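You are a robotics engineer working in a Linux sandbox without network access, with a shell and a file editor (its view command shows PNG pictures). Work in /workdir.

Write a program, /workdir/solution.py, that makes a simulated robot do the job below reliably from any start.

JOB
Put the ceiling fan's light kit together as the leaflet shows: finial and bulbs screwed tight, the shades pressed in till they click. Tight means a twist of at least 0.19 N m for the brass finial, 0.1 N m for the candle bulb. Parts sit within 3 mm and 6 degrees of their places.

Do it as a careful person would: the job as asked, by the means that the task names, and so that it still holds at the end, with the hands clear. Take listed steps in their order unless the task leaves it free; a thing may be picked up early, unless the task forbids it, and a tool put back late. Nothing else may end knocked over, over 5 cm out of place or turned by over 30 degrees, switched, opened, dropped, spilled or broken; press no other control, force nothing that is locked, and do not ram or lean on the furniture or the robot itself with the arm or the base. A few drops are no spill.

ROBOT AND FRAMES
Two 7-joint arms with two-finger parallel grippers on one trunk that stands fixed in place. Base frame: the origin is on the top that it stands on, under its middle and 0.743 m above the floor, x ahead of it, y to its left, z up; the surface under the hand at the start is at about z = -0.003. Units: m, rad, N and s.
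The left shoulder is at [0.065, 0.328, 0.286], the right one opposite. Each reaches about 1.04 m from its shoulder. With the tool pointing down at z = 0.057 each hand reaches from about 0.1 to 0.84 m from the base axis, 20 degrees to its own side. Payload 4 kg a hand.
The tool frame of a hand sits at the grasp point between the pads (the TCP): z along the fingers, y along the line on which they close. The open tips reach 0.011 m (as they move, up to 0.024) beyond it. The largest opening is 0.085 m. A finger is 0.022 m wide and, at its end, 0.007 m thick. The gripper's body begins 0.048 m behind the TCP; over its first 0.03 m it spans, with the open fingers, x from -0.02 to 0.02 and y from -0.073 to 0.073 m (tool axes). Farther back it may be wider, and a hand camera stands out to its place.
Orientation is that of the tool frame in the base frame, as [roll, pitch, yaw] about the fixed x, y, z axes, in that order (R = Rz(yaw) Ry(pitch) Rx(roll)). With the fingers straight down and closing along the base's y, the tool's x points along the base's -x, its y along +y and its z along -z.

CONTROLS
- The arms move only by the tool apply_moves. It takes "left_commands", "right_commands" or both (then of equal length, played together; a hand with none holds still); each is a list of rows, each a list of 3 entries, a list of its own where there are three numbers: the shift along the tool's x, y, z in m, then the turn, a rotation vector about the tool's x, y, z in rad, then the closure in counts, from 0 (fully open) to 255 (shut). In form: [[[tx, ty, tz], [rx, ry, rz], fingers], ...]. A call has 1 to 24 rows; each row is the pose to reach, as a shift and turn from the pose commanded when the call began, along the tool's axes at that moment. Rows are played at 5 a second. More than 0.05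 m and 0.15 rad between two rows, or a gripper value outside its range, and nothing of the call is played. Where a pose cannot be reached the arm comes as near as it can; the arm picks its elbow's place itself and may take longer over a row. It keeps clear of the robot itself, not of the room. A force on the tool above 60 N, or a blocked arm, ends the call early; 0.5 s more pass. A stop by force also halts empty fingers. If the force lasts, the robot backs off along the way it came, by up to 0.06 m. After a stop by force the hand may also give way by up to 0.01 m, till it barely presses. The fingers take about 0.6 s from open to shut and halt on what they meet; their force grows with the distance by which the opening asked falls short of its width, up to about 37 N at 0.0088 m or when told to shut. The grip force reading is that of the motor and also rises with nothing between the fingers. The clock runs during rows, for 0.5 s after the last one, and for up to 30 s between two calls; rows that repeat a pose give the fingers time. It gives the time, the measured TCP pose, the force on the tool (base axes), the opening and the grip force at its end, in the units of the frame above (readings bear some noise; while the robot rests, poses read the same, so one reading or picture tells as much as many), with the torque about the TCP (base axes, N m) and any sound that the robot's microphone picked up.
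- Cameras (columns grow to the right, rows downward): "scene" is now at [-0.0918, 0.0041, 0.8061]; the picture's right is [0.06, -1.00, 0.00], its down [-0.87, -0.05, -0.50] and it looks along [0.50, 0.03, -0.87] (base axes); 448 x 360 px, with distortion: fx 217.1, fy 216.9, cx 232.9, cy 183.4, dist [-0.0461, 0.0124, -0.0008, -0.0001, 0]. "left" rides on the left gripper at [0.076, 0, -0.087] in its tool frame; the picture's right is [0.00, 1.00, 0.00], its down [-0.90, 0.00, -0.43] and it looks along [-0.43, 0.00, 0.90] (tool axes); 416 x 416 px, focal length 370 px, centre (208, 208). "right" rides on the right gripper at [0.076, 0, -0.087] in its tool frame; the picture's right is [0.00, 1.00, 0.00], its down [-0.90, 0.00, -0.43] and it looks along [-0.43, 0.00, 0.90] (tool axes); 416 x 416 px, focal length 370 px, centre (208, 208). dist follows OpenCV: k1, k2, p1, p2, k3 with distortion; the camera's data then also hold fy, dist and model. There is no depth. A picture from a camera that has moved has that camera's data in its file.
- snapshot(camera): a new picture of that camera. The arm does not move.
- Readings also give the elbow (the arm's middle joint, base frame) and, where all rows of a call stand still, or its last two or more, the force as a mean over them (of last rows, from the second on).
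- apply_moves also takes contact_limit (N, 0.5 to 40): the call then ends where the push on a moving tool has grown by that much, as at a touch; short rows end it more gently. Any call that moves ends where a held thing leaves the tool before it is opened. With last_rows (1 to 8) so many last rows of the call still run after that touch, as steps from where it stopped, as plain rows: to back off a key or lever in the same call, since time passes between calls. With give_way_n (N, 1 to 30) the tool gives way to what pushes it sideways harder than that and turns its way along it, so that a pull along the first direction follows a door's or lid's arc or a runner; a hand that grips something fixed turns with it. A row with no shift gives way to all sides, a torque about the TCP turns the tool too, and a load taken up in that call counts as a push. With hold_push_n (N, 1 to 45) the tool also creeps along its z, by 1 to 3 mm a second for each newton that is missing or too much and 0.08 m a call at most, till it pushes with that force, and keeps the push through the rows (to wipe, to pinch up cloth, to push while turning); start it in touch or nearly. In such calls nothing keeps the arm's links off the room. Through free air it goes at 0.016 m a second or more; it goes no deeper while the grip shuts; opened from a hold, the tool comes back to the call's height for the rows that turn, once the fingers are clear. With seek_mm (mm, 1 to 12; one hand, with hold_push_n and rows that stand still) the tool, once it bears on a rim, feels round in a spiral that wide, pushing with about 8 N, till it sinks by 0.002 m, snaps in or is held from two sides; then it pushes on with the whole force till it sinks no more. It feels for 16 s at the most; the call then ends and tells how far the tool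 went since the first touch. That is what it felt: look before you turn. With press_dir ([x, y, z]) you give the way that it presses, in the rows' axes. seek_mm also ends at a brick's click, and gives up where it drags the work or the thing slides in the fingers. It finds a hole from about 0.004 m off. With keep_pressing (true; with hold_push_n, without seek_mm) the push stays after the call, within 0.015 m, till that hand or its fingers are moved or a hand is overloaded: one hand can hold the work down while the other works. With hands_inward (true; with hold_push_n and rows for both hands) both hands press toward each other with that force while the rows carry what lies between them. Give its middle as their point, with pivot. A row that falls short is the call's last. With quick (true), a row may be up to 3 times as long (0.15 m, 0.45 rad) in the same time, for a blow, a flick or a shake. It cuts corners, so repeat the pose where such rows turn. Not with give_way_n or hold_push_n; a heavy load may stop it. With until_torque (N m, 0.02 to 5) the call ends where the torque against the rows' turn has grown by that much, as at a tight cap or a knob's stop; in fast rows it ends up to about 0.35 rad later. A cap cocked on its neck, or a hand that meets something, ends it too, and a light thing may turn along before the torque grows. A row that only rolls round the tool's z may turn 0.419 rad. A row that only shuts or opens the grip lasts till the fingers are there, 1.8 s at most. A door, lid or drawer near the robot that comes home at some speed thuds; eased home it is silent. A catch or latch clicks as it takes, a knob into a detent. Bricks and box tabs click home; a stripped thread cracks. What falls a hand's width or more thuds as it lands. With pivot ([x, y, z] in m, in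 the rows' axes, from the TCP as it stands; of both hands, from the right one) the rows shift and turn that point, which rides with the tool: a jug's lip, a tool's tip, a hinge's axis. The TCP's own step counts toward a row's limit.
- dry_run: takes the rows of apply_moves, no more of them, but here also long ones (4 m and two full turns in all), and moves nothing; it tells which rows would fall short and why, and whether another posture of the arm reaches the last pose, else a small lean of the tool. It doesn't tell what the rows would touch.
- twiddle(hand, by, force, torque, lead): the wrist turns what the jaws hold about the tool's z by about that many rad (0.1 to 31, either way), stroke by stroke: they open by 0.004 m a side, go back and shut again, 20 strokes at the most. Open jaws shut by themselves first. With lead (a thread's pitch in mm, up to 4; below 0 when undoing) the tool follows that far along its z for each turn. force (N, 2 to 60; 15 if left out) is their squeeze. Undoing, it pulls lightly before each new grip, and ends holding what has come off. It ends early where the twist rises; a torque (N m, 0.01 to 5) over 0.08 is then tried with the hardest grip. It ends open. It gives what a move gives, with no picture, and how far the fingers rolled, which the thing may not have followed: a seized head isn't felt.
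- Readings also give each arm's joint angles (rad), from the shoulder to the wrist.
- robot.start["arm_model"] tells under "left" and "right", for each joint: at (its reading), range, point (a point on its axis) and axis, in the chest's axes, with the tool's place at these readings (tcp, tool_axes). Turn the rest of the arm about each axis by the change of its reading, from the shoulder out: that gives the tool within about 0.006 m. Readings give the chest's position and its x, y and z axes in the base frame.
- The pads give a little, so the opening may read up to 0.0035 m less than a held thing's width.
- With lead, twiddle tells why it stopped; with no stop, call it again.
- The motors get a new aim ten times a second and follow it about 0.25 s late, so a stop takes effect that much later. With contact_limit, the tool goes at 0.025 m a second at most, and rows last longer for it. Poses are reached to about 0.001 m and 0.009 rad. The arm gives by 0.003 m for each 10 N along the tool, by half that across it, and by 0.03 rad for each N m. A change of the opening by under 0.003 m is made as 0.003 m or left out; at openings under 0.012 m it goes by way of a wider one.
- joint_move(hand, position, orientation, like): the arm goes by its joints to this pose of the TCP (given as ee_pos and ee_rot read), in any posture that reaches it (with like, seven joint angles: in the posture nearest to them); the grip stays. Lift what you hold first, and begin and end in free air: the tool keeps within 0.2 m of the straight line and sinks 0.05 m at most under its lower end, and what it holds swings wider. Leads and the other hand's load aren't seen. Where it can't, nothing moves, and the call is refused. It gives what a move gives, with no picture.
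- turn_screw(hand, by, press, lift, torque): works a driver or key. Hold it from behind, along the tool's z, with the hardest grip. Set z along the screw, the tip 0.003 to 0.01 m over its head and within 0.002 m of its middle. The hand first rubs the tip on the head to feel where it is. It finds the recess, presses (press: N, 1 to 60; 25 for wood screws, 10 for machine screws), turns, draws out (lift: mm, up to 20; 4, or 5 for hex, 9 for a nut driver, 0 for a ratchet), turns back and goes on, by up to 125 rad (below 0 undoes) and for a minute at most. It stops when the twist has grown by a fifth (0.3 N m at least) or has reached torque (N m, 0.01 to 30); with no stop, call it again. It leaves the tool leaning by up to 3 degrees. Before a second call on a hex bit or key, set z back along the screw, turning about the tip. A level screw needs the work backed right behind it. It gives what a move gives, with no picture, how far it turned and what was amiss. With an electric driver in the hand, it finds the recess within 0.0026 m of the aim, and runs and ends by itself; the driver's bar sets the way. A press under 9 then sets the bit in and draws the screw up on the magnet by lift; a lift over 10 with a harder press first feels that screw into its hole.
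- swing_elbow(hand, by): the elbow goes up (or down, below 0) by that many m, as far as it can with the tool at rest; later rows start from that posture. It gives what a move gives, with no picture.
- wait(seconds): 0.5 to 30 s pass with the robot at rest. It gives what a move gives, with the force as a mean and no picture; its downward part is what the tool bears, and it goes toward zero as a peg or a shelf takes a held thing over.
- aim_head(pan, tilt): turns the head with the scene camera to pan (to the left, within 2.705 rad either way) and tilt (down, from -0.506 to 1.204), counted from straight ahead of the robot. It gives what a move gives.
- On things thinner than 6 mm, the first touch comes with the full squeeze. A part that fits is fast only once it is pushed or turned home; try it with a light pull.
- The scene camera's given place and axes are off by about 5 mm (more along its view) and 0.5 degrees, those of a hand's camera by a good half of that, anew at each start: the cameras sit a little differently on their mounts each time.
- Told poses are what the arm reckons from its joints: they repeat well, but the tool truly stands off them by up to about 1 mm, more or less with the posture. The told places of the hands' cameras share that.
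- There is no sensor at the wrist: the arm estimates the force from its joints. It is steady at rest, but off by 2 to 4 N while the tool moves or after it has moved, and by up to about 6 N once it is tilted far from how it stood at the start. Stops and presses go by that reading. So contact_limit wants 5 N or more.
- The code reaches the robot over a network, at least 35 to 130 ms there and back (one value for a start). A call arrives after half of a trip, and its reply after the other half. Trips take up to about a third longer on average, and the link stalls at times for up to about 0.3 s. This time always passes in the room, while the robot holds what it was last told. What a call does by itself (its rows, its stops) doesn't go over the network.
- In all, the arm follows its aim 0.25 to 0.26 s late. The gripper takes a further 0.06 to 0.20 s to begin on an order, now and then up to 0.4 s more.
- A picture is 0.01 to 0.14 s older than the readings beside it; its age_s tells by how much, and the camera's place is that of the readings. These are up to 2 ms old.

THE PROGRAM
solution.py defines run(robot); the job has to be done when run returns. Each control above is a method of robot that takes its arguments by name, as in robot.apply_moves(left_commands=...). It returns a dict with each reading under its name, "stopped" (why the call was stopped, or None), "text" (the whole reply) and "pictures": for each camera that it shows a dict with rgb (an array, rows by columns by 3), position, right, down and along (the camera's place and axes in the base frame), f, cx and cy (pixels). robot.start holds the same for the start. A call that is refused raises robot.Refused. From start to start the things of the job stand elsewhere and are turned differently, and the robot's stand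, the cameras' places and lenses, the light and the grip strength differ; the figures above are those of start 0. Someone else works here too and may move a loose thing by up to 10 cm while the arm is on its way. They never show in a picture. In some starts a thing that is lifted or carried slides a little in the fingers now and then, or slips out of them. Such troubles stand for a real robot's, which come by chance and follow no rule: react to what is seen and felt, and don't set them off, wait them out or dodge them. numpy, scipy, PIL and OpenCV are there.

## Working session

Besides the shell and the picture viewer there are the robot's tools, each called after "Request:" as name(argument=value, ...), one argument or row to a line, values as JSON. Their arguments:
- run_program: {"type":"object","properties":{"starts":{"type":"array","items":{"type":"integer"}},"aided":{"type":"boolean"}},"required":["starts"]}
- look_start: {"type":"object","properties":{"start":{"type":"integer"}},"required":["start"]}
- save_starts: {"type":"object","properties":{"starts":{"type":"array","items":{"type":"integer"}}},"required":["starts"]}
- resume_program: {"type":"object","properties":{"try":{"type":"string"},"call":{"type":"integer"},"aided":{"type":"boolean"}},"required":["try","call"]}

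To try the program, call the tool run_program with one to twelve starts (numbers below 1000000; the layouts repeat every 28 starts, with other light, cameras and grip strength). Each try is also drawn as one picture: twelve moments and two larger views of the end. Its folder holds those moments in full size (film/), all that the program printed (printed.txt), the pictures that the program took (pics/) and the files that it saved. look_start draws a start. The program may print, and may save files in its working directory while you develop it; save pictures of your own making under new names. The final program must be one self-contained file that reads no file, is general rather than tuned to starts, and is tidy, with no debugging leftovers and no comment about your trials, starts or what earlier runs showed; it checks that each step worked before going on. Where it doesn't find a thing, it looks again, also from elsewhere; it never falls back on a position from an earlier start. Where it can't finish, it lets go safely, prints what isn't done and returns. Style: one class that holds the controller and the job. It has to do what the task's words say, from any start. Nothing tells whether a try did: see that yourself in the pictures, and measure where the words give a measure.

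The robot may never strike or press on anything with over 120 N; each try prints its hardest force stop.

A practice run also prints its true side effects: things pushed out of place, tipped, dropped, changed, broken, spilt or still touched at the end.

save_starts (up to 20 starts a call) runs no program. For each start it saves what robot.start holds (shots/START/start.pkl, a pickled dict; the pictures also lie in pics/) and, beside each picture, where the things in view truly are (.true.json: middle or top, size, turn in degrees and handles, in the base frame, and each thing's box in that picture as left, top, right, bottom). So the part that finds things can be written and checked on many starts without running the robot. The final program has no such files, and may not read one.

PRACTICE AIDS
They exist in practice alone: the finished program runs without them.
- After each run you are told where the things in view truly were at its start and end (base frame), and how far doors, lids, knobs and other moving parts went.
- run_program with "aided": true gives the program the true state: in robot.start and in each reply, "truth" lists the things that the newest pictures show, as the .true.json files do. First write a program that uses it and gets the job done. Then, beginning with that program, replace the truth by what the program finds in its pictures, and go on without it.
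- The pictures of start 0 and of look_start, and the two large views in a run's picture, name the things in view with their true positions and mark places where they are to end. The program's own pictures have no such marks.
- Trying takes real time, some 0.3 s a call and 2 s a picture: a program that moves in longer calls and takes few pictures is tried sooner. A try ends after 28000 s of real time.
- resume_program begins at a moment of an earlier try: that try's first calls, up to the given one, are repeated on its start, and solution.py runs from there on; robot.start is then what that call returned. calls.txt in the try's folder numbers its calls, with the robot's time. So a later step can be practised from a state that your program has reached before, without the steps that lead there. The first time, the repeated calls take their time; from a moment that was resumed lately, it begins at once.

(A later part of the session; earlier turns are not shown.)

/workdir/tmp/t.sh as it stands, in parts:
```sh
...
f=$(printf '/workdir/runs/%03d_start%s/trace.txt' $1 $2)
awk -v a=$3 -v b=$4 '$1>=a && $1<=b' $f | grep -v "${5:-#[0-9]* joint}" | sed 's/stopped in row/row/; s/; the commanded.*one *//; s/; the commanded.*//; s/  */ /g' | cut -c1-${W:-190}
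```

Request:
run_program(
  starts=[26,54,82,110,138,166,55,123,151,45,48,68],
)

```text
start 26: the program ran to its end; ended at 743 s after 286 calls; force stops 0; side effects: fanlight bulb0 is still touched; picture: runs/052_start26/film.png
truly, at the start (base frame, m): fan light fitter middle [0.566, -0.093, 0.035], turned -93.0 degrees; brass centre cover middle [0.729, -0.315, 0.009], turned -6.0 degrees; brass finial middle [0.761, -0.195, 0.011], turned 24.0 degrees; candle bulb middle [0.736, -0.249, 0.043], turned -6.0 degrees; candle bulb middle [0.725, -0.124, 0.014], turned -34.0 degrees; candle bulb middle [0.844, -0.261, 0.014], turned 126.0 degrees; candle bulb middle [0.816, -0.146, 0.014], turned 0.0 degrees; amber tulip shade middle [0.168, -0.255, 0.041], turned -170.0 degrees; amber tulip shade middle [0.314, -0.285, 0.041], turned -102.0 degrees; amber tulip shade middle [0.189, -0.123, 0.041], turned 156.0 degrees; amber tulip shade middle [0.322, -0.151, 0.041], turned -2.0 degrees; fan light leaflet middle [0.656, 0.172, 0.125], turned 6.0 degrees; shade board middle [0.261, -0.207, -0.005], turned -2.0 degrees; bulb board middle [0.774, -0.238, 0.003], turned -6.0 degrees
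truly, at the end (base frame, m): fan light fitter middle [0.566, -0.093, 0.035], turned -93.0 degrees; brass centre cover middle [0.566, -0.093, 0.052], turned 23.0 degrees; brass finial middle [0.786, -0.195, 0.011], turned -52.0 degrees; candle bulb middle [0.327, -0.493, 0.438], turned -48.0 degrees; candle bulb middle [0.746, -0.132, 0.014], turned -120.0 degrees; candle bulb middle [0.315, 0.148, 0.008], turned 166.0 degrees; candle bulb middle [0.845, -0.139, 0.014], turned 80.0 degrees; amber tulip shade middle [0.168, -0.255, 0.041], turned -170.0 degrees; amber tulip shade middle [0.314, -0.285, 0.041], turned -102.0 degrees; amber tulip shade middle [0.189, -0.123, 0.041], turned 156.0 degrees; amber tulip shade middle [0.322, -0.151, 0.041], turned -2.0 degrees; keep carton short first flap middle [0.601, 0.49, 0.191], turned to 149.5 degrees (shut 0.0, open 190.0)
truly, parts that move: keep carton short first flap turns from 0 (shut) to 190 (open) degrees: 149.5 at the start, 149.5 to 149.5 on the way, 149.5 at the end; keep carton long rear flap turns from 0 (shut) to 190 (open) degrees: 167.1 at the start, 167.1 to 167.1 on the way, 167.1 at the end
Setback: the fingers did not get round the finial.
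Setback: the fingers did not get round the finial.
Setback: the fingers did not get round the finial.
Setback: there is no clear way for the right arm.
Setback: there is no clear way for the right arm.
Setback: there is no clear way for the right arm.
Setback: there is no clear way for the right arm.
Setback: there is no clear way for the right arm.
Setback: there is no clear way for the right arm.
Setback: there is no clear way for the right arm.
Setback: there is no clear way for the right arm.
Setback: there is no clear way for the right arm.
Setback: there is no clear way for the right arm.
Setback: there is no clear way for the right arm.
Setback: there is no clear way for the right arm.
stopped early
t 743.1 cpu 136 calls 284 pics 74 undone ['finial', 'bulb', 'bulb', 'bulb', 'bulb', 'shade', 'shade', 'shade', 'shade'] MB 267

start 54: the program ran to its end; ended at 1916 s after 757 calls; force stops 0; side effects: none; picture: runs/052_start54/film.png
truly, at the start (base frame, m): fan light fitter middle [0.566, -0.093, 0.035], turned -93.0 degrees; brass centre cover middle [0.729, -0.315, 0.009], turned -6.0 degrees; brass finial middle [0.761, -0.195, 0.011], turned 24.0 degrees; candle bulb middle [0.736, -0.249, 0.043], turned -6.0 degrees; candle bulb middle [0.725, -0.124, 0.014], turned -34.0 degrees; candle bulb middle [0.844, -0.261, 0.014], turned 126.0 degrees; candle bulb middle [0.816, -0.146, 0.014], turned 0.0 degrees; amber tulip shade middle [0.168, -0.255, 0.041], turned -170.0 degrees; amber tulip shade middle [0.314, -0.285, 0.041], turned -102.0 degrees; amber tulip shade middle [0.189, -0.123, 0.041], turned 156.0 degrees; amber tulip shade middle [0.322, -0.151, 0.041], turned -2.0 degrees; fan light leaflet middle [0.656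, 0.172, 0.125], turned 6.0 degrees; shade board middle [0.261, -0.207, -0.005], turned -2.0 degrees
truly, at the end (base frame, m): fan light fitter middle [0.565, -0.115, 0.035], turned -114.0 degrees; brass centre cover middle [0.566, -0.115, 0.052], turned -14.0 degrees; brass finial middle [0.565, -0.115, 0.081], turned 154.0 degrees; candle bulb middle [0.53, -0.026, 0.086], turned 137.0 degrees; candle bulb middle [0.6, -0.204, 0.086], turned -156.0 degrees; candle bulb middle [0.476, -0.15, 0.086], turned 40.0 degrees; candle bulb middle [0.654, -0.08, 0.086], turned 141.0 degrees; amber tulip shade middle [0.53, -0.026, 0.078], turned -82.0 degrees; amber tulip shade middle [0.654, -0.08, 0.078], turned 107.0 degrees; amber tulip shade middle [0.476, -0.15, 0.078], turned -118.0 degrees; amber tulip shade middle [0.6, -0.204, 0.078], turned -123.0 degrees; keep carton short first flap middle [0.601, 0.49, 0.191], turned to 149.5 degrees (shut 0.0, open 190.0)
truly, parts that move: keep carton short first flap turns from 0 (shut) to 190 (open) degrees: 149.5 at the start, 149.5 to 149.5 on the way, 149.5 at the end; keep carton long rear flap turns from 0 (shut) to 190 (open) degrees: 167.1 at the start, 167.1 to 167.1 on the way, 167.1 at the end; keep carton long front flap turns from 0 (shut) to 190 (open) degrees: 161.3 at the start, 161.3 to 161.3 on the way, 161.3 at the end
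Setback: the fingers did not get round the finial.
Setback: the fitter is not where it was.
Setback: the fitter is not where it was.
The light kit is put together.
t 1916.1 cpu 216 calls 754 pics 156 undone [] MB 250

start 82: the program ran to its end; ended at 1921 s after 772 calls; force stops 0; side effects: none; picture: runs/052_start82/film.png
truly, at the start (base frame, m): fan light fitter middle [0.566, -0.093, 0.035], turned -93.0 degrees; brass centre cover middle [0.729, -0.315, 0.009], turned -6.0 degrees; brass finial middle [0.761, -0.195, 0.011], turned 23.0 degrees; candle bulb middle [0.736, -0.249, 0.043], turned -6.0 degrees; candle bulb middle [0.725, -0.124, 0.014], turned -34.0 degrees; candle bulb middle [0.843, -0.261, 0.014], turned 126.0 degrees; candle bulb middle [0.816, -0.146, 0.014], turned 0.0 degrees; amber tulip shade middle [0.168, -0.255, 0.041], turned -170.0 degrees; amber tulip shade middle [0.314, -0.285, 0.041], turned -102.0 degrees; amber tulip shade middle [0.189, -0.123, 0.041], turned 156.0 degrees; amber tulip shade middle [0.322, -0.151, 0.041], turned -2.0 degrees; fan light leaflet middle [0.656, 0.172, 0.125], turned 6.0 degrees; shade board middle [0.261, -0.207, -0.005], turned -2.0 degrees; bulb board middle [0.774, -0.238, 0.003], turned -6.0 degrees
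truly, at the end (base frame, m): fan light fitter middle [0.557, -0.098, 0.035], turned -98.0 degrees; brass centre cover middle [0.557, -0.097, 0.052], turned 20.0 degrees; brass finial middle [0.557, -0.098, 0.081], turned 164.0 degrees; candle bulb middle [0.614, -0.175, 0.086], turned -129.0 degrees; candle bulb middle [0.48, -0.155, 0.086], turned -7.0 degrees; candle bulb middle [0.634, -0.041, 0.086], turned 64.0 degrees; candle bulb middle [0.5, -0.021, 0.086], turned 115.0 degrees; amber tulip shade middle [0.5, -0.021, 0.078], turned -67.0 degrees; amber tulip shade middle [0.634, -0.041, 0.078], turned 107.0 degrees; amber tulip shade middle [0.48, -0.155, 0.078], turned -175.0 degrees; amber tulip shade middle [0.614, -0.175, 0.078], turned 126.0 degrees; keep carton long rear flap middle [0.426, 0.707, 0.178], turned to 167.1 degrees (shut 0.0, open 190.0); keep carton short first flap middle [0.601, 0.49, 0.191], turned to 149.5 degrees (shut 0.0, open 190.0)
truly, parts that move: keep carton long rear flap turns from 0 (shut) to 190 (open) degrees: 167.1 at the start, 167.1 to 167.1 on the way, 167.1 at the end; keep carton short first flap turns from 0 (shut) to 190 (open) degrees: 149.5 at the start, 149.5 to 149.5 on the way, 149.5 at the end; keep carton long front flap turns from 0 (shut) to 190 (open) degrees: 161.3 at the start, 161.3 to 161.3 on the way, 161.3 at the end
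Setback: the fingers did not get round the finial.
Setback: the fingers did not get round the finial.
Setback: the shade did not stay in its seat.
The light kit is put together.
t 1921.2 cpu 201 calls 767 pics 158 undone [] MB 264

start 110: the program ran to its end; ended at 1407 s after 464 calls; force stops 0; side effects: none; picture: runs/052_start110/film.png
truly, at the start (base frame, m): fan light fitter middle [0.566, -0.093, 0.035], turned -93.0 degrees; brass centre cover middle [0.729, -0.315, 0.009], turned -6.0 degrees; brass finial middle [0.761, -0.195, 0.011], turned 24.0 degrees; candle bulb middle [0.736, -0.249, 0.043], turned -6.0 degrees; candle bulb middle [0.725, -0.124, 0.014], turned -34.0 degrees; candle bulb middle [0.844, -0.261, 0.014], turned 126.0 degrees; candle bulb middle [0.816, -0.146, 0.014], turned 0.0 degrees; amber tulip shade middle [0.168, -0.255, 0.041], turned -170.0 degrees; amber tulip shade middle [0.314, -0.285, 0.041], turned -102.0 degrees; amber tulip shade middle [0.189, -0.123, 0.041], turned 156.0 degrees; amber tulip shade middle [0.322, -0.151, 0.041], turned -2.0 degrees; fan light leaflet middle [0.656, 0.172, 0.125], turned 6.0 degrees; bulb board middle [0.774, -0.238, 0.003], turned -6.0 degrees; shade board middle [0.261, -0.207, -0.005], turned -2.0 degrees
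truly, at the end (base frame, m): fan light fitter middle [0.565, -0.093, 0.035], turned -93.0 degrees; brass centre cover middle [0.566, -0.093, 0.052], turned 8.0 degrees; brass finial middle [0.565, -0.093, 0.089], turned 160.0 degrees; candle bulb middle [0.746, -0.233, 0.043], turned -5.0 degrees; candle bulb middle [0.753, -0.107, 0.014], turned 31.0 degrees; candle bulb middle [0.326, 0.142, 0.008], turned -178.0 degrees; candle bulb middle [0.843, -0.113, 0.014], turned 79.0 degrees; amber tulip shade middle [0.168, -0.255, 0.041], turned -170.0 degrees; amber tulip shade middle [0.314, -0.285, 0.041], turned -102.0 degrees; amber tulip shade middle [0.189, -0.123, 0.041], turned 156.0 degrees; amber tulip shade middle [0.322, -0.151, 0.041], turned -2.0 degrees; keep carton short first flap middle [0.601, 0.49, 0.191], turned to 149.5 degrees (shut 0.0, open 190.0)
truly, parts that move: keep carton short first flap turns from 0 (shut) to 190 (open) degrees: 149.5 at the start, 149.5 to 149.5 on the way, 149.5 at the end; keep carton long rear flap turns from 0 (shut) to 190 (open) degrees: 167.1 at the start, 167.1 to 167.1 on the way, 167.1 at the end
Setback: no finial is to be seen.
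Setback: the right arm was stopped: stopped (right hand): the held thing left the tool; the commanded pose is now the measured one.
Setback: the fingers did not get round the finial.
Setback: the fingers did not get round the finial.
Not done: finial, bulb, bulb, bulb, bulb, shade, shade, shade, shade.
t 1407.1 cpu 249 calls 463 pics 139 undone ['finial', 'bulb', 'bulb', 'bulb', 'bulb', 'shade', 'shade', 'shade', 'shade'] MB 270

start 138: the program ran to its end; ended at 2040 s after 835 calls; force stops 0; side effects: none; picture: runs/052_start138/film.png
truly, at the start (base frame, m): fan light fitter middle [0.566, -0.093, 0.035], turned -93.0 degrees; brass centre cover middle [0.729, -0.315, 0.009], turned -6.0 degrees; brass finial middle [0.761, -0.195, 0.011], turned 24.0 degrees; candle bulb middle [0.736, -0.25, 0.043], turned -6.0 degrees; candle bulb middle [0.725, -0.124, 0.014], turned -34.0 degrees; candle bulb middle [0.844, -0.261, 0.014], turned 126.0 degrees; candle bulb middle [0.816, -0.146, 0.014], turned 0.0 degrees; amber tulip shade middle [0.168, -0.255, 0.041], turned -170.0 degrees; amber tulip shade middle [0.314, -0.285, 0.041], turned -102.0 degrees; amber tulip shade middle [0.189, -0.123, 0.041], turned 156.0 degrees; amber tulip shade middle [0.322, -0.151, 0.041], turned -2.0 degrees; fan light leaflet middle [0.656, 0.172, 0.125], turned 6.0 degrees
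truly, at the end (base frame, m): fan light fitter middle [0.564, -0.094, 0.035], turned -102.0 degrees; brass centre cover middle [0.564, -0.094, 0.052], turned 13.0 degrees; brass finial middle [0.564, -0.094, 0.081], turned 143.0 degrees; candle bulb middle [0.615, -0.175, 0.086], turned -82.0 degrees; candle bulb middle [0.644, -0.042, 0.086], turned 88.0 degrees; candle bulb middle [0.483, -0.146, 0.086], turned 11.0 degrees; candle bulb middle [0.512, -0.014, 0.086], turned 114.0 degrees; amber tulip shade middle [0.512, -0.014, 0.078], turned -81.0 degrees; amber tulip shade middle [0.644, -0.042, 0.078], turned 60.0 degrees; amber tulip shade middle [0.483, -0.146, 0.078], turned -174.0 degrees; amber tulip shade middle [0.615, -0.175, 0.078], turned 161.0 degrees; keep carton long rear flap middle [0.426, 0.707, 0.178], turned to 167.1 degrees (shut 0.0, open 190.0); keep carton short first flap middle [0.601, 0.49, 0.191], turned to 149.5 degrees (shut 0.0, open 190.0)
truly, parts that move: keep carton short first flap turns from 0 (shut) to 190 (open) degrees: 149.5 at the start, 149.5 to 149.5 on the way, 149.5 at the end; keep carton long rear flap turns from 0 (shut) to 190 (open) degrees: 167.1 at the start, 167.1 to 167.1 on the way, 167.1 at the end
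Setback: the fingers did not get round the finial.
Setback: the fingers did not get round the finial.
Setback: the fingers did not get round the finial.
The light kit is put together.
t 2039.7 cpu 236 calls 829 pics 171 undone [] MB 252

start 166: the program ran to its end; ended at 1458 s after 530 calls; force stops 0; side effects: none; picture: runs/052_start166/film.png
truly, at the start (base frame, m): fan light fitter middle [0.566, -0.093, 0.035], turned -93.0 degrees; brass centre cover middle [0.729, -0.315, 0.009], turned -6.0 degrees; brass finial middle [0.761, -0.195, 0.011], turned 24.0 degrees; candle bulb middle [0.736, -0.249, 0.043], turned -6.0 degrees; candle bulb middle [0.725, -0.124, 0.014], turned -34.0 degrees; candle bulb middle [0.844, -0.261, 0.014], turned 126.0 degrees; candle bulb middle [0.816, -0.146, 0.014], turned 0.0 degrees; amber tulip shade middle [0.168, -0.255, 0.041], turned -170.0 degrees; amber tulip shade middle [0.314, -0.285, 0.041], turned -102.0 degrees; amber tulip shade middle [0.189, -0.123, 0.041], turned 156.0 degrees; amber tulip shade middle [0.322, -0.151, 0.041], turned -2.0 degrees; fan light leaflet middle [0.656, 0.172, 0.125], turned 6.0 degrees; shade board middle [0.261, -0.207, -0.005], turned -2.0 degrees; keep carton short first flap middle [0.601, 0.49, 0.191], turned to 149.5 degrees (shut 0.0, open 190.0)
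truly, at the end (base frame, m): fan light fitter middle [0.566, -0.093, 0.035], turned -93.0 degrees; brass centre cover middle [0.566, -0.092, 0.052], turned 24.0 degrees; brass finial middle [0.763, -0.197, 0.011], turned -44.0 degrees; candle bulb middle [0.736, -0.249, 0.043], turned -6.0 degrees; candle bulb middle [0.718, -0.137, 0.014], turned -116.0 degrees; candle bulb middle [0.324, 0.146, 0.008], turned 172.0 degrees; candle bulb middle [0.817, -0.139, 0.014], turned 83.0 degrees; amber tulip shade middle [0.168, -0.255, 0.041], turned -170.0 degrees; amber tulip shade middle [0.314, -0.285, 0.041], turned -102.0 degrees; amber tulip shade middle [0.189, -0.123, 0.041], turned 156.0 degrees; amber tulip shade middle [0.322, -0.151, 0.041], turned -2.0 degrees; keep carton long rear flap middle [0.426, 0.707, 0.178], turned to 167.1 degrees (shut 0.0, open 190.0); keep carton short first flap middle [0.601, 0.49, 0.191], turned to 149.5 degrees (shut 0.0, open 190.0)
truly, parts that move: keep carton short first flap turns from 0 (shut) to 190 (open) degrees: 149.5 at the start, 149.5 to 149.5 on the way, 149.5 at the end; keep carton long rear flap turns from 0 (shut) to 190 (open) degrees: 167.1 at the start, 167.1 to 167.1 on the way, 167.1 at the end
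Setback: the fingers did not get round the finial.
Setback: the fingers did not get round the finial.
Setback: the fingers did not get round the finial.
Setback: the fingers did not get round the finial.
Setback: the fingers did not get round the finial.
Setback: the fingers did not get round the finial.
Setback: the fingers did not get round the finial.
Setback: the fingers did not get round the finial.
Setback: the fingers did not get round the finial.
Setback: the fingers did not get round the finial.
Setback: the fingers did not get round the finial.
Setback: the fingers did not get round the finial.
Setback: the fingers did not get round the finial.
Not done: finial, bulb, bulb, bulb, bulb, shade, shade, shade, shade.
t 1457.5 cpu 198 calls 529 pics 129 undone ['finial', 'bulb', 'bulb', 'bulb', 'bulb', 'shade', 'shade', 'shade', 'shade'] MB 251

start 55: the program ran to its end; ended at 1718 s after 685 calls; force stops 0; side effects: none; picture: runs/052_start55/film.png
truly, at the start (base frame, m): fan light fitter middle [0.512, 0.065, 0.035], turned -174.0 degrees; brass centre cover middle [0.295, 0.284, 0.009], turned -178.0 degrees; brass finial middle [0.208, 0.281, 0.016], turned -178.0 degrees; candle bulb middle [0.273, 0.197, 0.014], turned 110.0 degrees; candle bulb middle [0.305, 0.087, 0.014], turned 20.0 degrees; candle bulb middle [0.078, 0.253, 0.008], turned 152.0 degrees; candle bulb middle [0.194, 0.123, 0.014], turned -3.0 degrees; amber tulip shade middle [0.875, 0.257, 0.042], turned 144.0 degrees; amber tulip shade middle [0.714, 0.272, 0.042], turned 55.0 degrees; amber tulip shade middle [0.812, 0.087, 0.042], turned -96.0 degrees; amber tulip shade middle [0.707, 0.144, 0.042], turned 171.0 degrees; fan light leaflet middle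 [0.573, -0.219, 0.124], turned 162.0 degrees; bulb board middle [0.26, 0.199, 0.003], turned -178.0 degrees; shade board middle [0.77, 0.184, -0.005], turned 176.0 degrees
truly, at the end (base frame, m): fan light fitter middle [0.502, 0.07, 0.035], turned -179.0 degrees; brass centre cover middle [0.503, 0.071, 0.053], turned 147.0 degrees; brass finial middle [0.502, 0.07, 0.083], turned 126.0 degrees; candle bulb middle [0.432, 0.138, 0.088], turned -109.0 degrees; candle bulb middle [0.572, 0.002, 0.088], turned -117.0 degrees; candle bulb middle [0.434, 0.0, 0.088], turned -98.0 degrees; candle bulb middle [0.57, 0.14, 0.088], turned -103.0 degrees; amber tulip shade middle [0.434, 0.0, 0.079], turned -7.0 degrees; amber tulip shade middle [0.572, 0.002, 0.079], turned 24.0 degrees; amber tulip shade middle [0.432, 0.138, 0.079], turned 98.0 degrees; amber tulip shade middle [0.57, 0.14, 0.079], turned 110.0 degrees; keep carton short first flap middle [0.412, -0.516, 0.143], turned to 180.3 degrees (shut 0.0, open 190.0); keep carton long front flap middle [0.239, -0.702, 0.176], turned to 150.1 degrees (shut 0.0, open 190.0); keep carton long rear flap middle [0.555, -0.723, 0.182], turned to 142.5 degrees (shut 0.0, open 190.0)
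truly, parts that move: keep carton short first flap turns from 0 (shut) to 190 (open) degrees: 180.3 at the start, 180.3 to 180.3 on the way, 180.3 at the end; keep carton long rear flap turns from 0 (shut) to 190 (open) degrees: 142.5 at the start, 142.5 to 142.5 on the way, 142.5 at the end; keep carton long front flap turns from 0 (shut) to 190 (open) degrees: 150.1 at the start, 150.1 to 150.1 on the way, 150.1 at the end
The light kit is put together.
t 1718.2 cpu 165 calls 684 pics 138 undone [] MB 250

start 123: the simulator could not run this start; take another

start 151: the program ran to its end; ended at 1704 s after 679 calls; force stops 0; side effects: none; picture: runs/052_start151/film.png
truly, at the start (base frame, m): fan light fitter middle [0.549, 0.073, 0.037], turned -89.0 degrees; brass centre cover middle [0.333, 0.306, 0.012], turned -90.0 degrees; brass finial middle [0.18, 0.207, 0.008], turned 59.0 degrees; candle bulb middle [0.326, 0.235, 0.045], turned -178.0 degrees; candle bulb middle [0.367, 0.145, 0.017], turned -168.0 degrees; candle bulb middle [0.278, 0.203, 0.017], turned -45.0 degrees; candle bulb middle [0.249, 0.336, 0.017], turned 78.0 degrees; amber tulip shade middle [0.905, 0.349, 0.044], turned 117.0 degrees; amber tulip shade middle [0.755, 0.32, 0.044], turned -178.0 degrees; amber tulip shade middle [0.898, 0.17, 0.044], turned 124.0 degrees; amber tulip shade middle [0.759, 0.197, 0.044], turned -178.0 degrees; fan light leaflet middle [0.525, -0.194, 0.128], turned 168.0 degrees; bulb board middle [0.291, 0.219, 0.006], turned -178.0 degrees
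truly, at the end (base frame, m): fan light fitter middle [0.545, 0.079, 0.037], turned -96.0 degrees; brass centre cover middle [0.546, 0.078, 0.054], turned -126.0 degrees; brass finial middle [0.545, 0.079, 0.083], turned 178.0 degrees; candle bulb middle [0.618, 0.139, 0.088], turned 63.0 degrees; candle bulb middle [0.605, 0.007, 0.088], turned -152.0 degrees; candle bulb middle [0.473, 0.02, 0.088], turned -149.0 degrees; candle bulb middle [0.486, 0.152, 0.088], turned -145.0 degrees; amber tulip shade middle [0.486, 0.152, 0.079], turned -35.0 degrees; amber tulip shade middle [0.605, 0.007, 0.079], turned 143.0 degrees; amber tulip shade middle [0.473, 0.02, 0.079], turned -178.0 degrees; amber tulip shade middle [0.618, 0.139, 0.079], turned 118.0 degrees; keep carton long front flap middle [0.357, -0.699, 0.163], turned to 180.3 degrees (shut 0.0, open 190.0); keep carton short first flap middle [0.528, -0.482, 0.153], turned to 184.8 degrees (shut 0.0, open 190.0)
truly, parts that move: keep carton long front flap turns from 0 (shut) to 190 (open) degrees: 180.3 at the start, 180.3 to 180.3 on the way, 180.3 at the end; keep carton short first flap turns from 0 (shut) to 190 (open) degrees: 184.8 at the start, 184.8 to 184.8 on the way, 184.8 at the end; keep carton long rear flap turns from 0 (shut) to 190 (open) degrees: 189.8 at the start, 189.8 to 189.8 on the way, 189.8 at the end
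Setback: the shade did not stay in its seat.
The light kit is put together.
t 1703.8 cpu 162 calls 678 pics 141 undone [] MB 250

start 45: the program ran to its end; ended at 1619 s after 643 calls; force stops 0; side effects: none; picture: runs/052_start45/film.png
truly, at the start (base frame, m): fan light fitter middle [0.484, 0.073, 0.035], turned -178.0 degrees; brass centre cover middle [0.248, 0.293, 0.011], turned -178.0 degrees; brass finial middle [0.167, 0.291, 0.017], turned -178.0 degrees; candle bulb middle [0.25, 0.231, 0.043], turned -178.0 degrees; candle bulb middle [0.252, 0.159, 0.043], turned -178.0 degrees; candle bulb middle [0.025, 0.238, 0.01], turned 156.0 degrees; candle bulb middle [0.178, 0.105, 0.016], turned -142.0 degrees; amber tulip shade middle [0.84, 0.295, 0.041], turned 103.0 degrees; amber tulip shade middle [0.667, 0.295, 0.041], turned -178.0 degrees; amber tulip shade middle [0.696, 0.028, 0.035], turned 85.0 degrees; amber tulip shade middle [0.671, 0.162, 0.041], turned -178.0 degrees; fan light leaflet middle [0.555, -0.172, 0.127], turned 172.0 degrees; bulb board middle [0.216, 0.215, 0.005], turned -178.0 degrees
truly, at the end (base frame, m): fan light fitter middle [0.479, 0.078, 0.035], turned 173.0 degrees; brass centre cover middle [0.479, 0.078, 0.051], turned 144.0 degrees; brass finial middle [0.479, 0.078, 0.079], turned 141.0 degrees; candle bulb middle [0.423, 0.149, 0.084], turned -180.0 degrees; candle bulb middle [0.55, 0.134, 0.084], turned 88.0 degrees; candle bulb middle [0.408, 0.022, 0.084], turned -110.0 degrees; candle bulb middle [0.534, 0.007, 0.084], turned 110.0 degrees; amber tulip shade middle [0.408, 0.022, 0.076], turned -77.0 degrees; amber tulip shade middle [0.534, 0.007, 0.076],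 turned 60.0 degrees; amber tulip shade middle [0.55, 0.134, 0.076], turned 7.0 degrees; amber tulip shade middle [0.423, 0.149, 0.076], turned 105.0 degrees; keep carton short first flap middle [0.447, -0.489, 0.149], turned to 187.7 degrees (shut 0.0, open 190.0); keep carton long front flap middle [0.289, -0.703, 0.201], turned to 138.4 degrees (shut 0.0, open 190.0); keep carton long rear flap middle [0.615, -0.693, 0.203], turned to 136.1 degrees (shut 0.0, open 190.0)
truly, parts that move: keep carton short first flap turns from 0 (shut) to 190 (open) degrees: 187.7 at the start, 187.7 to 187.7 on the way, 187.7 at the end; keep carton long front flap turns from 0 (shut) to 190 (open) degrees: 138.4 at the start, 138.4 to 138.4 on the way, 138.4 at the end; keep carton long rear flap turns from 0 (shut) to 190 (open) degrees: 136.1 at the start, 136.1 to 136.1 on the way, 136.1 at the end
The light kit is put together.
t 1619.4 cpu 152 calls 643 pics 131 undone [] MB 249

start 48: the program ran to its end; ended at 2112 s after 800 calls; force stops 0; side effects: none; picture: runs/052_start48/film.png
truly, at the start (base frame, m): fan light fitter middle [0.527, 0.023, 0.036], turned 110.0 degrees; brass centre cover middle [0.331, 0.275, 0.011], turned -29.0 degrees; brass finial middle [0.255, 0.27, 0.017], turned 177.0 degrees; candle bulb middle [0.162, 0.252, 0.01], turned 137.0 degrees; candle bulb middle [0.366, 0.122, 0.016], turned -98.0 degrees; candle bulb middle [0.344, 0.169, 0.016], turned -140.0 degrees; candle bulb middle [0.219, 0.081, 0.016], turned 37.0 degrees; amber tulip shade middle [0.936, 0.222, 0.042], turned 5.0 degrees; amber tulip shade middle [0.756, 0.23, 0.042], turned 177.0 degrees; amber tulip shade middle [0.898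, 0.051, 0.042], turned -120.0 degrees; amber tulip shade middle [0.736, -0.049, 0.028], turned -10.0 degrees; fan light leaflet middle [0.462, -0.245, 0.126], turned -178.0 degrees; bulb board middle [0.299, 0.187, 0.005], turned 177.0 degrees
truly, at the end (base frame, m): fan light fitter middle [0.527, 0.0, 0.036], turned 118.0 degrees; brass centre cover middle [0.527, 0.001, 0.053], turned -50.0 degrees; brass finial middle [0.527, 0.0, 0.081], turned -178.0 degrees; candle bulb middle [0.499, -0.09, 0.086], turned -13.0 degrees; candle bulb middle [0.554, 0.09, 0.086], turned 155.0 degrees; candle bulb middle [0.437, 0.027, 0.086], turned -53.0 degrees; candle bulb middle [0.617, -0.027, 0.086], turned -125.0 degrees; amber tulip shade middle [0.554, 0.09, 0.078], turned -98.0 degrees; amber tulip shade middle [0.437, 0.027, 0.078], turned 74.0 degrees; amber tulip shade middle [0.499, -0.09, 0.078], turned 148.0 degrees; amber tulip shade middle [0.617, -0.027, 0.078], turned 77.0 degrees; keep carton short first flap middle [0.472, -0.55, 0.195], turned to 136.8 degrees (shut 0.0, open 190.0); keep carton long front flap middle [0.294, -0.733, 0.188], turned to 150.2 degrees (shut 0.0, open 190.0)
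truly, parts that move: keep carton short first flap turns from 0 (shut) to 190 (open) degrees: 136.8 at the start, 136.8 to 136.8 on the way, 136.8 at the end; keep carton long front flap turns from 0 (shut) to 190 (open) degrees: 150.2 at the start, 150.2 to 150.2 on the way, 150.2 at the end
Setback: the fitter is not where it was.
Setback: the fingers did not get round the bulb.
Setback: the bulb is not between the fingers.
The light kit is put together.
t 2111.7 cpu 249 calls 800 pics 179 undone [] MB 252

start 68: the program ran to its end; ended at 1716 s after 664 calls; force stops 0; side effects: none; picture: runs/052_start68/film.png
truly, at the start (base frame, m): fan light fitter middle [0.531, 0.192, 0.038], turned -55.0 degrees; brass centre cover middle [0.297, 0.357, 0.014], turned -174.0 degrees; brass finial middle [0.225, 0.339, 0.015], turned -11.0 degrees; candle bulb middle [0.315, 0.251, 0.018], turned -137.0 degrees; candle bulb middle [0.419, 0.165, 0.012], turned 171.0 degrees; candle bulb middle [0.214, 0.243, 0.018], turned 84.0 degrees; candle bulb middle [0.2, 0.185, 0.018], turned 103.0 degrees; amber tulip shade middle [0.872, 0.41, 0.045], turned 66.0 degrees; amber tulip shade middle [0.725, 0.374, 0.045], turned -173.0 degrees; amber tulip shade middle [0.88, 0.25, 0.045], turned -175.0 degrees; amber tulip shade middle [0.782, 0.131, 0.031], turned 18.0 degrees; fan light leaflet middle [0.533, -0.08, 0.13], turned -169.0 degrees; bulb board middle [0.27, 0.275, 0.008], turned -174.0 degrees
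truly, at the end (base frame, m): fan light fitter middle [0.53, 0.2, 0.038], turned -66.0 degrees; brass centre cover middle [0.53, 0.201, 0.055], turned 145.0 degrees; brass finial middle [0.53, 0.2, 0.083], turned -37.0 degrees; candle bulb middle [0.616, 0.168, 0.088], turned 50.0 degrees; candle bulb middle [0.497, 0.114, 0.088], turned -6.0 degrees; candle bulb middle [0.444, 0.233, 0.088], turned -177.0 degrees; candle bulb middle [0.562, 0.286, 0.088], turned 92.0 degrees; amber tulip shade middle [0.616, 0.168, 0.079], turned 138.0 degrees; amber tulip shade middle [0.562, 0.286, 0.079], turned -129.0 degrees; amber tulip shade middle [0.444, 0.233, 0.079], turned 21.0 degrees; amber tulip shade middle [0.497, 0.114, 0.079], turned 74.0 degrees; keep carton long front flap middle [0.423, -0.649, 0.184], turned to 157.1 degrees (shut 0.0, open 190.0); keep carton short first flap middle [0.569, -0.424, 0.167], turned to 169.5 degrees (shut 0.0, open 190.0)
truly, parts that move: keep carton short first flap turns from 0 (shut) to 190 (open) degrees: 169.5 at the start, 169.5 to 169.5 on the way, 169.5 at the end; keep carton long front flap turns from 0 (shut) to 190 (open) degrees: 157.1 at the start, 157.1 to 157.1 on the way, 157.1 at the end
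The light kit is put together.
t 1715.6 cpu 150 calls 663 pics 135 undone [] MB 267
```

```bash
cd /workdir; grep -n "fetch <finial" runs/052_start166/trace.txt | head -3; awk '/fetch <finial/{f=1} f' runs/052_start166/trace.txt | grep -v '#[0-9]* joint\|fitter\|withdraw\|take_stock' | sed 's/stopped in row/row/; s/; the commanded.*//; s/  */ /g' | cut -c1-175 | head -90
```

```text
158: 284.3    89 >fetch <finial [ 0.0787 -0.4002  0.0078] [-0.02 -1.    0.  ] 0.52>
194: 374.9   104 >fetch <finial [ 0.7622 -0.1972  0.0106] [ 0.7   0.71 -0.03] 0.66>
246: 441.1   111 >fetch <finial [ 0.7609 -0.1977  0.0106] [ 0.67  0.73 -0.14] 0.61>
 284.3 89 >fetch <finial [ 0.0787 -0.4002 0.0078] [-0.02 -1. 0. ] 0.52>
 284.3 89 plans <finial [ 0.0787 -0.4002 0.0078] [-0.02 -1. 0. ] 0.52> 1 [plan(10.3 right direct=True z=[ 0.02 0.71 -0.71] lean=45)]
 302.1 89 #100 apply r [0.1432, -0.4404, 0.0588] F[-0.9, 0.2, 2.6] M-0.25 w0.0847 rows2 
 302.1 89 snap right v26 [ 0.16 -0.51 0.15] [-0.41 0.57 -0.72]
 311.1 90 snap right v27 [-0.058 -0.401 0.15 ] [ 0.7 0. -0.72]
 311.1 90 refit <finial [ 0.0787 -0.4002 0.0078] [-0.02 -1. 0. ] 0.52> [v26 v27] False
 311.1 92 found no finial
 311.1 92 STEP at call 105 scale 1.016 table -0.0071
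 311.1 92 >search [finial] [[ 0.0791 -0.3825 0.0077] [ 0.7282 -0.3153 -0.0007]] [0.0131 0.0266]
 326.4 92 snap right v28 [ 0.183 -0.457 0.445] [-0.22 0.16 -0.96]
 338.6 92 snap right v29 [-0.154 -0.383 0.4 ] [ 0.5 -0. -0.87]
 338.6 92 refit <shade [ 0.1898 -0.1234 0.0421] [-0. -0. 1.] 0.77> [v28 v29] True
 338.6 97 found no finial
 359.1 97 snap right v30 [ 0.604 -0.313 0.446] [ 0.27 -0. -0.96]
 364.6 97 snap right v31 [ 0.729 -0.081 0.4 ] [-0. -0.5 -0.87]
 364.6 97 refit <board [ 0.7729 -0.2377 -0.0015] [-0.99 0.1 0. ] 0.76> [v30 v31] True
 364.6 97 refit <bulb [ 0.7247 -0.124 0.0163] [-0.83 0.56 0.07] 0.79> [v30 v31] False
 364.6 97 refit <bulb [ 0.7349 -0.2487 0.0453] [ 0.01 -0.02 1. ] 0.75> [v30 v31] True
 364.6 97 refit <bulb [ 0.8142 -0.1403 0.0183] [-1. 0.09 -0.05] 0.62> [v30 v31] True
 364.6 100 found <bulb [ 0.7164 -0.1365 0.0163] [-0.88 0.48 0.01] 0.79>
 364.6 104 found <finial [ 0.7622 -0.1972 0.0106] [ 0.7 0.71 -0.03] 0.66>
 374.9 104 >fetch <finial [ 0.7622 -0.1972 0.0106] [ 0.7 0.71 -0.03] 0.66>
 374.9 104 plans <finial [ 0.7622 -0.1972 0.0106] [ 0.7 0.71 -0.03] 0.66> 2 [plan(-37.5 right direct=False z=[-0.01 0.34 -0.94] lean=105)]
 381.4 104 snap right v32 [ 0.65 -0.115 0.151] [ 0.57 -0.41 -0.72]
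 388.8 104 snap right v33 [ 0.844 -0.308 0.152] [-0.41 0.56 -0.72]
 388.8 105 refit <board [ 0.7733 -0.2379 -0.002 ] [-0.99 0.1 0. ] 0.74> [v32 v33] True
 388.8 105 refit <bulb [ 0.8157 -0.1389 0.015 ] [-1. 0.03 0.03] 0.79> [v32 v33] True
 388.8 105 refit <bulb [ 0.7169 -0.1367 0.0154] [-0.88 0.46 0.06] 0.83> [v32 v33] True
 388.8 105 refit <finial [ 0.763 -0.1966 0.0115] [0.7 0.71 0.01] 0.77> [v32 v33] True
 388.8 105 refit <finial [ 0.763 -0.1966 0.0115] [0.7 0.71 0.01] 0.77> [v32 v33] True
 388.8 105 plans <finial [ 0.763 -0.1966 0.0115] [0.7 0.71 0.01] 0.77> 2 [plan(-42.1 right direct=False z=[ 0.1 0.28 -0.95] lean=105)]
 390.9 105 #122 apply r [0.7692, -0.2516, 0.0841] F[0.3, -0.2, 2.1] M0.23 w0.0323 rows2 
 393.6 105 snap right v34 [ 0.802 -0.19 0.192] [-0.21 -0.03 -0.98]
 393.6 105 refit <finial [ 0.7629 -0.1967 0.0116] [0.7 0.71 0.01] 0.79> [v32 v33 v34] True
 394.5 105 #125 apply r [0.7583, -0.2137, 0.0738] F[0.7, -0.4, -0.5] M0.07 w0.0323 rows1 
 397.1 105 #126 apply r [0.7617, -0.2018, 0.0366] F[0.5, -1.1, 1.6] M0.19 w0.0323 rows9 row 9 (right hand): the force on the tool changed by as much as was asked
 397.1 105 off [-1. -1.1 5.1]
 398.1 105 #127 apply r [0.7594, -0.2147, 0.0738] F[1.2, 0.5, -0.9] M0.03 w0.0323 rows2 
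 400.9 105 #128 apply r [0.7643, -0.2037, 0.0359] F[0.8, -0.6, 2.1] M0.02 w0.0323 rows9 row 9 (right hand): the force on the tool changed by as much as was asked
 400.9 105 off [ 0.2 -1.7 4.6]
 401.9 105 #129 apply r [0.7566, -0.2115, 0.0749] F[0.7, -1.5, -0.3] M0.05 w0.0323 rows2 
 404.8 105 #130 apply r [0.7606, -0.2012, 0.0366] F[0.1, -1.7, 1.0] M0.12 w0.0323 rows10 row 10 (right hand): the force on the tool changed by as much as was asked
 404.8 105 off [-0.7 -1.9 4.8]
 404.8 105 !fetch RuntimeError('the fingers did not get round the finial')
 404.8 105 >let_go right 0.0323
 406.4 105 #131 apply r [0.7542, -0.2181, 0.0942] F[0.3, -1.5, 0.9] M0.02 w0.0323 rows5 
 415.2 105 #134 apply r [0.528, -0.2067, 0.3719] F[-0.1, -0.4, 1.2] M0.08 w0.0851 rows2 
 415.2 105 snap right v35 [ 0.529 -0.206 0.487] [ 0.08 0.26 -0.96]
 422.0 105 snap right v36 [0.496 0.121 0.443] [ 0.15 -0.48 -0.87]
 427.0 106 STEP at call 139 scale 1.016 table -0.0071
 427.0 106 >search [finial] [[ 0.7505 -0.2094 0.0114] [ 0.7608 -0.1482 0.0132]] [-0.0071 0.0187]
 430.1 106 snap right v37 [ 0.712 -0.088 0.445] [ 0.08 -0.25 -0.96]
 433.8 106 snap right v38 [ 0.752 -0.442 0.4 ] [-0. 0.5 -0.87]
 433.8 106 refit <board [ 0.7734 -0.2372 -0.0018] [-0.99 0.1 0. ] 0.77> [v37 v38] True
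 433.8 106 refit <bulb [ 0.7355 -0.2494 0.0455] [-0.01 0.02 1. ] 0.75> [v37 v38] True
 433.8 106 refit <bulb [ 0.815 -0.139 0.0159] [-1. 0.06 0.03] 0.76> [v37 v38] True
 433.8 106 refit <bulb [ 0.7167 -0.1366 0.0167] [-0.88 0.48 0.03] 0.78> [v37 v38] True
 433.8 111 found <finial [ 0.7609 -0.1977 0.0106] [ 0.67 0.73 -0.14] 0.61>
 441.1 111 >fetch <finial [ 0.7609 -0.1977 0.0106] [ 0.67 0.73 -0.14] 0.61>
 441.1 111 plans <finial [ 0.7609 -0.1977 0.0106] [ 0.67 0.73 -0.14] 0.61> 6 [plan(-40.0 right direct=False z=[ 0.36 -0.16 -0.92] lean=105)]
 450.8 111 snap right v39 [ 0.623 -0.197 0.152] [ 0.7 0. -0.72]
 463.7 111 snap right v40 [ 0.843 -0.308 0.152] [-0.41 0.56 -0.72]
 463.7 112 refit <board [ 0.7734 -0.2382 -0.0019] [-1. 0.1 0. ] 0.73> [v39 v40] True
 463.7 112 refit <bulb [ 0.8156 -0.1395 0.0156] [-1. 0.04 0.03] 0.77> [v39 v40] True
 463.7 112 refit <finial [ 0.7631 -0.1969 0.0117] [0.71 0.7 0.01] 0.76> [v39 v40] True
 463.7 112 refit <finial [ 0.7632 -0.1969 0.0117] [0.71 0.7 0.01] 0.76> [v39 v40] True
 463.7 112 plans <finial [ 0.7632 -0.1969 0.0117] [0.71 0.7 0.01] 0.76> 3 [plan(-35.8 right direct=True z=[ 0.2 -0.18 -0.96] lean=90)]
 465.8 112 #153 apply r [0.7686, -0.2515, 0.0836] F[0.8, -0.7, 0.2] M0.12 w0.0319 rows2 
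 476.2 112 snap right v41 [ 0.783 -0.116 0.17 ] [-0.13 -0.46 -0.88]
 476.2 112 refit <finial [ 0.7629 -0.1968 0.0116] [0.71 0.71 0.01] 0.78> [v39 v40 v41] True
 477.2 112 #157 apply r [0.7489, -0.1881, 0.0704] F[-0.2, -1.3, 0.2] M0.15 w0.0319 rows1 
 479.5 112 #158 apply r [0.7546, -0.1945, 0.0425] F[-0.9, -1.3, 0.8] M0.06 w0.0319 rows9 row 8 (right hand): the force on the tool changed by as much as was asked
 479.5 112 off [-2.6 1.9 15.3]
 480.5 112 #159 apply r [0.75, -0.1887, 0.071] F[0.4, -1.2, 0.5] M0.15 w0.0319 rows1 
 480.5 112 off [ 0.2 1.1 -0.1]
 482.9 112 #160 apply r [0.7559, -0.1953, 0.0427] F[-0.6, 0.1, 0.2] M0.01 w0.0319 rows10 row 9 (right hand): the force on the tool changed by as much as was asked
 482.9 112 off [-2.7 2.5 15. ]
 483.9 112 #161 apply r [0.7464, -0.1865, 0.0694] F[-1.9, -1.3, -1.3] M0.12 w0.0319 rows1 
 483.9 112 off [-0.7 0.5 -0.7]
 486.2 112 #162 apply r [0.7534, -0.1928, 0.0427] F[-0.2, -1.4, -0.2] M0.04 w0.0319 rows9 row 8 (right hand): the force on the tool changed by as much as was asked
 486.2 112 off [-2.5 2.2 16. ]
 486.2 112 !fetch RuntimeError('the fingers did not get round the finial')
 486.2 112 >let_go right 0.0319
 487.2 112 #163 apply r [0.7532, -0.1923, 0.0427] F[-0.2, -1.1, -0.7] M0.03 w0.0319 rows2 
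 488.8 112 #164 apply r [0.7404, -0.1815, 0.1005] F[-0.3, -0.5, -0.8] M-0.04 w0.0319 rows5 
 488.8 112 off [-1.1 0.1 -0.1]
 513.4 112 #169 apply r [0.4961, -0.1756, 0.3759] F[1.2, 0.2, 0.4] M0.12 w0.0851 rows2 
 513.4 112 snap right v42 [ 0.469 -0.162 0.488] [ 0.21 0.16 -0.96]
 520.7 112 snap right v43 [0.566 0.132 0.443] [-0. -0.5 -0.87]
 525.6 113 STEP at call 173 scale 1.016 table -0.0071
```

```bash
cd /workdir && cat tmp/sv.py; cat dev/hooks.py
```

```text
# sv.py RUN START cols zoom n1 n2 ... : views with the beliefs held at the NEXT snapshot (suffix 'b' = before, 'r' = raw)
exec(open('/workdir/dev/off.py').read())
S=stream(rundir(sys.argv[1],sys.argv[2])+'/views.pkl'); ims=[]
for a in sys.argv[5:]:
    n=int(a.rstrip('br')); v=view(S[n]); k=revive(S[n if a[-1]=='b' else min(n+1,len(S)-1)]); k.now=S[n]['state'][1]
    T=[] if a[-1]=='r' else [t for t in k.things() if t.kind not in('mast','column')]+[k.load(h) for h in HANDS if k.held[h]]
    ims.append(draw(k,v,T,float(sys.argv[4]),label=f'v{n} {v.hand}'))
cv2.imwrite('/workdir/tmp/v.png',mont(ims,int(sys.argv[3])))


# ---------------------------------------------------------------- DEV HOOKS
import pickle, time, copy, traceback
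np.set_printoptions(precision=4, suppress=True, linewidth=200)
_T = open('trace.txt', 'w'); _Q = open('joints.txt', 'w'); _V = open('views.pkl', 'wb'); _D = [0]; _N = [0]; _TR = [None]; _C0 = time.process_time()
def _log(k, *a):
    print('%6.1f %5.0f ' % (k.now['t'], time.process_time() - _C0) + ' ' * _D[0] + ' '.join(str(x) for x in a), file=_T, flush=True)
def _fmt(k, x):
    if isinstance(x, Record):
        if hasattr(x, 'kind'):
            m = k.middle(x); e = ''
            c = [np.array(t['centre']) - m for t in (_TR[0] or []) if t['name'].endswith(x.kind)]
            if c: e = ' err' + str(np.round(min(c, key=np.linalg.norm) * 1e3, 1))
            return '<%s %s %s %.2f%s>' % (x.kind, m, np.round(x.R[:, 2 if x.kind in SECTION else 0], 2), x.score, e)
        if hasattr(x, 'rgb'): return 'v%d' % x.n
        if hasattr(x, 'direct'):
            if not hasattr(x, 'hand'): return 'noplan'
            R = x.part.R @ x.held.R.T
            return 'plan(%.1f %s direct=%s z=%s lean=%.0f)' % (x.worth, x.hand, x.direct, np.round(R[:, 2], 2), np.degrees(np.arccos(np.clip(-x.held.R[2, 2], -1, 1))))
        return 'rec'
    if isinstance(x, (list, tuple)): return '[' + ' '.join(_fmt(k, y) for y in x) + ']' if len(x) < 5 else '[..]'
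    if isinstance(x, np.ndarray): return str(x) if x.size <= 7 else '.'
    if isinstance(x, float): return '%.4f' % x
    return str(x)[:90]
def _wrap(name, post=None, pre=False):
    f = getattr(LightKit, name)
    def g(k, *a, **kw):
        if pre: _log(k, '>' + name, *[_fmt(k, x) for x in a]); _D[0] += 1
        try: r = f(k, *a, **kw)
        except Exception as e:
            _log(k, '!' + name, repr(e)[:300]); raise
        finally: _D[0] -= pre
        if post: post(k, r, *a, **kw)
        elif not pre or r is not None: _log(k, name, *[_fmt(k, x) for x in a], '->', _fmt(k, r))
        return r
    setattr(LightKit, name, g)
def _state(k): return {n: v for n, v in vars(k).items() if n not in ('robot', 'now')}, {n: v for n, v in k.now.items() if n != 'pictures'}
class _Spy:
    def __init__(s, r): s.r = r; s.n = 0
    def __getattr__(s, n):
        f = getattr(s.r, n)
        if n in ('start', 'Refused'): return f
        def g(**kw):
            s.last = f(**kw); s.n += 1; return s.last
        return g
def _snap(k, v, hand):
    v.n = _N[0]; _N[0] += 1; r = k.robot.last; _TR[0] = r.get('truth')
    pickle.dump(dict(n=v.n, hand=hand, pic=r['pictures'][hand], balls=v.balls, truth=r.get('truth'), state=_state(k)), _V); _V.flush()
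    _log(k, 'snap', hand, 'v%d' % v.n, np.round(v.at, 3), np.round(v.axes[:, 2], 2))
def _call(k, r, control, **kw):
    h = kw.get('hand') or ('left' if 'left_commands' in kw else 'right'); n = k.now
    e = ' dq %.2f' % np.abs(k.joints(h) - kw['like']).max() + ' q' + str(np.round(k.joints(h), 2)) if 'like' in kw else ' F%s M%s w%s rows%d' % (n[h + '_ft_force'], n[h + '_moment'][2], n[h + '_gripper_width'], len(kw.get(h + '_commands', [])))
    if control == 'apply_moves': print(k.robot.n, h[0], k.joints(h), n[h + '_elbow'], np.round(k.pose(h)[1][:, 2], 3), [l for l in n['text'].splitlines() if not l.startswith(('left_', 'right_', 'chest', 'head', 't:'))], file=_Q, flush=True)
    _log(k, '#%d' % k.robot.n, control[:5], h[0], n[h + '_ee_pos'], e, (r or '')[:110], n.get('heard') or '')
def _move(k, r, hand, p, R, **kw):
    e = k.pose(hand)[0] - p
    if np.linalg.norm(e) > 0.0008: _log(k, '   off', np.round(e * 1e3, 1))
_wrap('snap', _snap); _wrap('call', _call); _wrap('move', _move)
_find = LightKit.find; _refit = LightKit.refit
_wrap('refit', lambda k, r, t, views, *a, **kw: _log(k, 'refit', _fmt(k, t), _fmt(k, views), r))
_refit2 = LightKit.refit
def _quiet(k, *a):
    LightKit.refit = _refit
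    try: return _find(k, *a)
    finally: LightKit.refit = _refit2
LightKit.find = _quiet
_wrap('find', lambda k, r, kind, *a: [_log(k, 'found', _fmt(k, t)) for t in r[:6]] or _log(k, 'found no', kind))
_wrap('plans', lambda k, r, part: _log(k, 'plans', _fmt(k, part), len(r), _fmt(k, r[:1])))
_wrap('check_fitter', lambda k, r, views, *a: _log(k, 'fitter', _fmt(k, k.fitter), _fmt(k, views), *[np.round((b.at - a.at) * 1e3, 1) for a, b in zip(views, r)]))
for _n in ('gauge', 'has_dropped', 'measure_load'): _wrap(_n)
for _n in ('fetch', 'set_in', 'screw', 'press', 'put_down', 'take_stock', 'get_ready', 'search', 'hold_fitter', 'withdraw', 'let_go', 'secure_bulb'): _wrap(_n, pre=True)
_step = LightKit.next_step
def _next(k):
    pickle.dump(_state(k)[0], open('state%d.pkl' % k.robot.n, 'wb')); _log(k, 'STEP at call', k.robot.n, 'scale %.3f table %.4f' % (k.scale, k.table))
    if len(k.done) >= STOP_AFTER: raise SystemExit
    return _step(k)
LightKit.next_step = _next
_stock = LightKit.take_stock; _S = [0]
def _st(k):
    _S[0] += 1
    if _S[0] > MAX_SETBACKS: raise SystemExit
    return _stock(k)
LightKit.take_stock = _st
def run(robot):
    robot = _Spy(robot)
    if RESUME:
        k = LightKit.__new__(LightKit); k.phantoms = []; k.vain_searches = 0; vars(k).update(pickle.load(open(RESUME, 'rb'))); k.robot, k.now = robot, robot.start
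        robot.n = int(RESUME.split('state')[-1][:-4])
        if 'left_ee_pos' not in k.now: k.now = robot.wait(seconds=0.5)
        LightKit.get_ready = lambda k: None
    else: k = LightKit(robot)
    try: k.assemble()
    except SystemExit: print('stopped early')
    except Exception: print(traceback.format_exc()[-120:]); _log(k, traceback.format_exc())
    print('t', k.now['t'], 'cpu %.0f' % (time.process_time() - _C0), 'calls', robot.n, 'pics', _N[0], 'undone', k.undone(), 'MB', __import__('resource').getrusage(0).ru_maxrss // 1024)
```

```bash
cd /workdir && python3 tmp/sv.py 52 166 2 1.7 32r 33r 34r 41r
```

```text
(no output)
```

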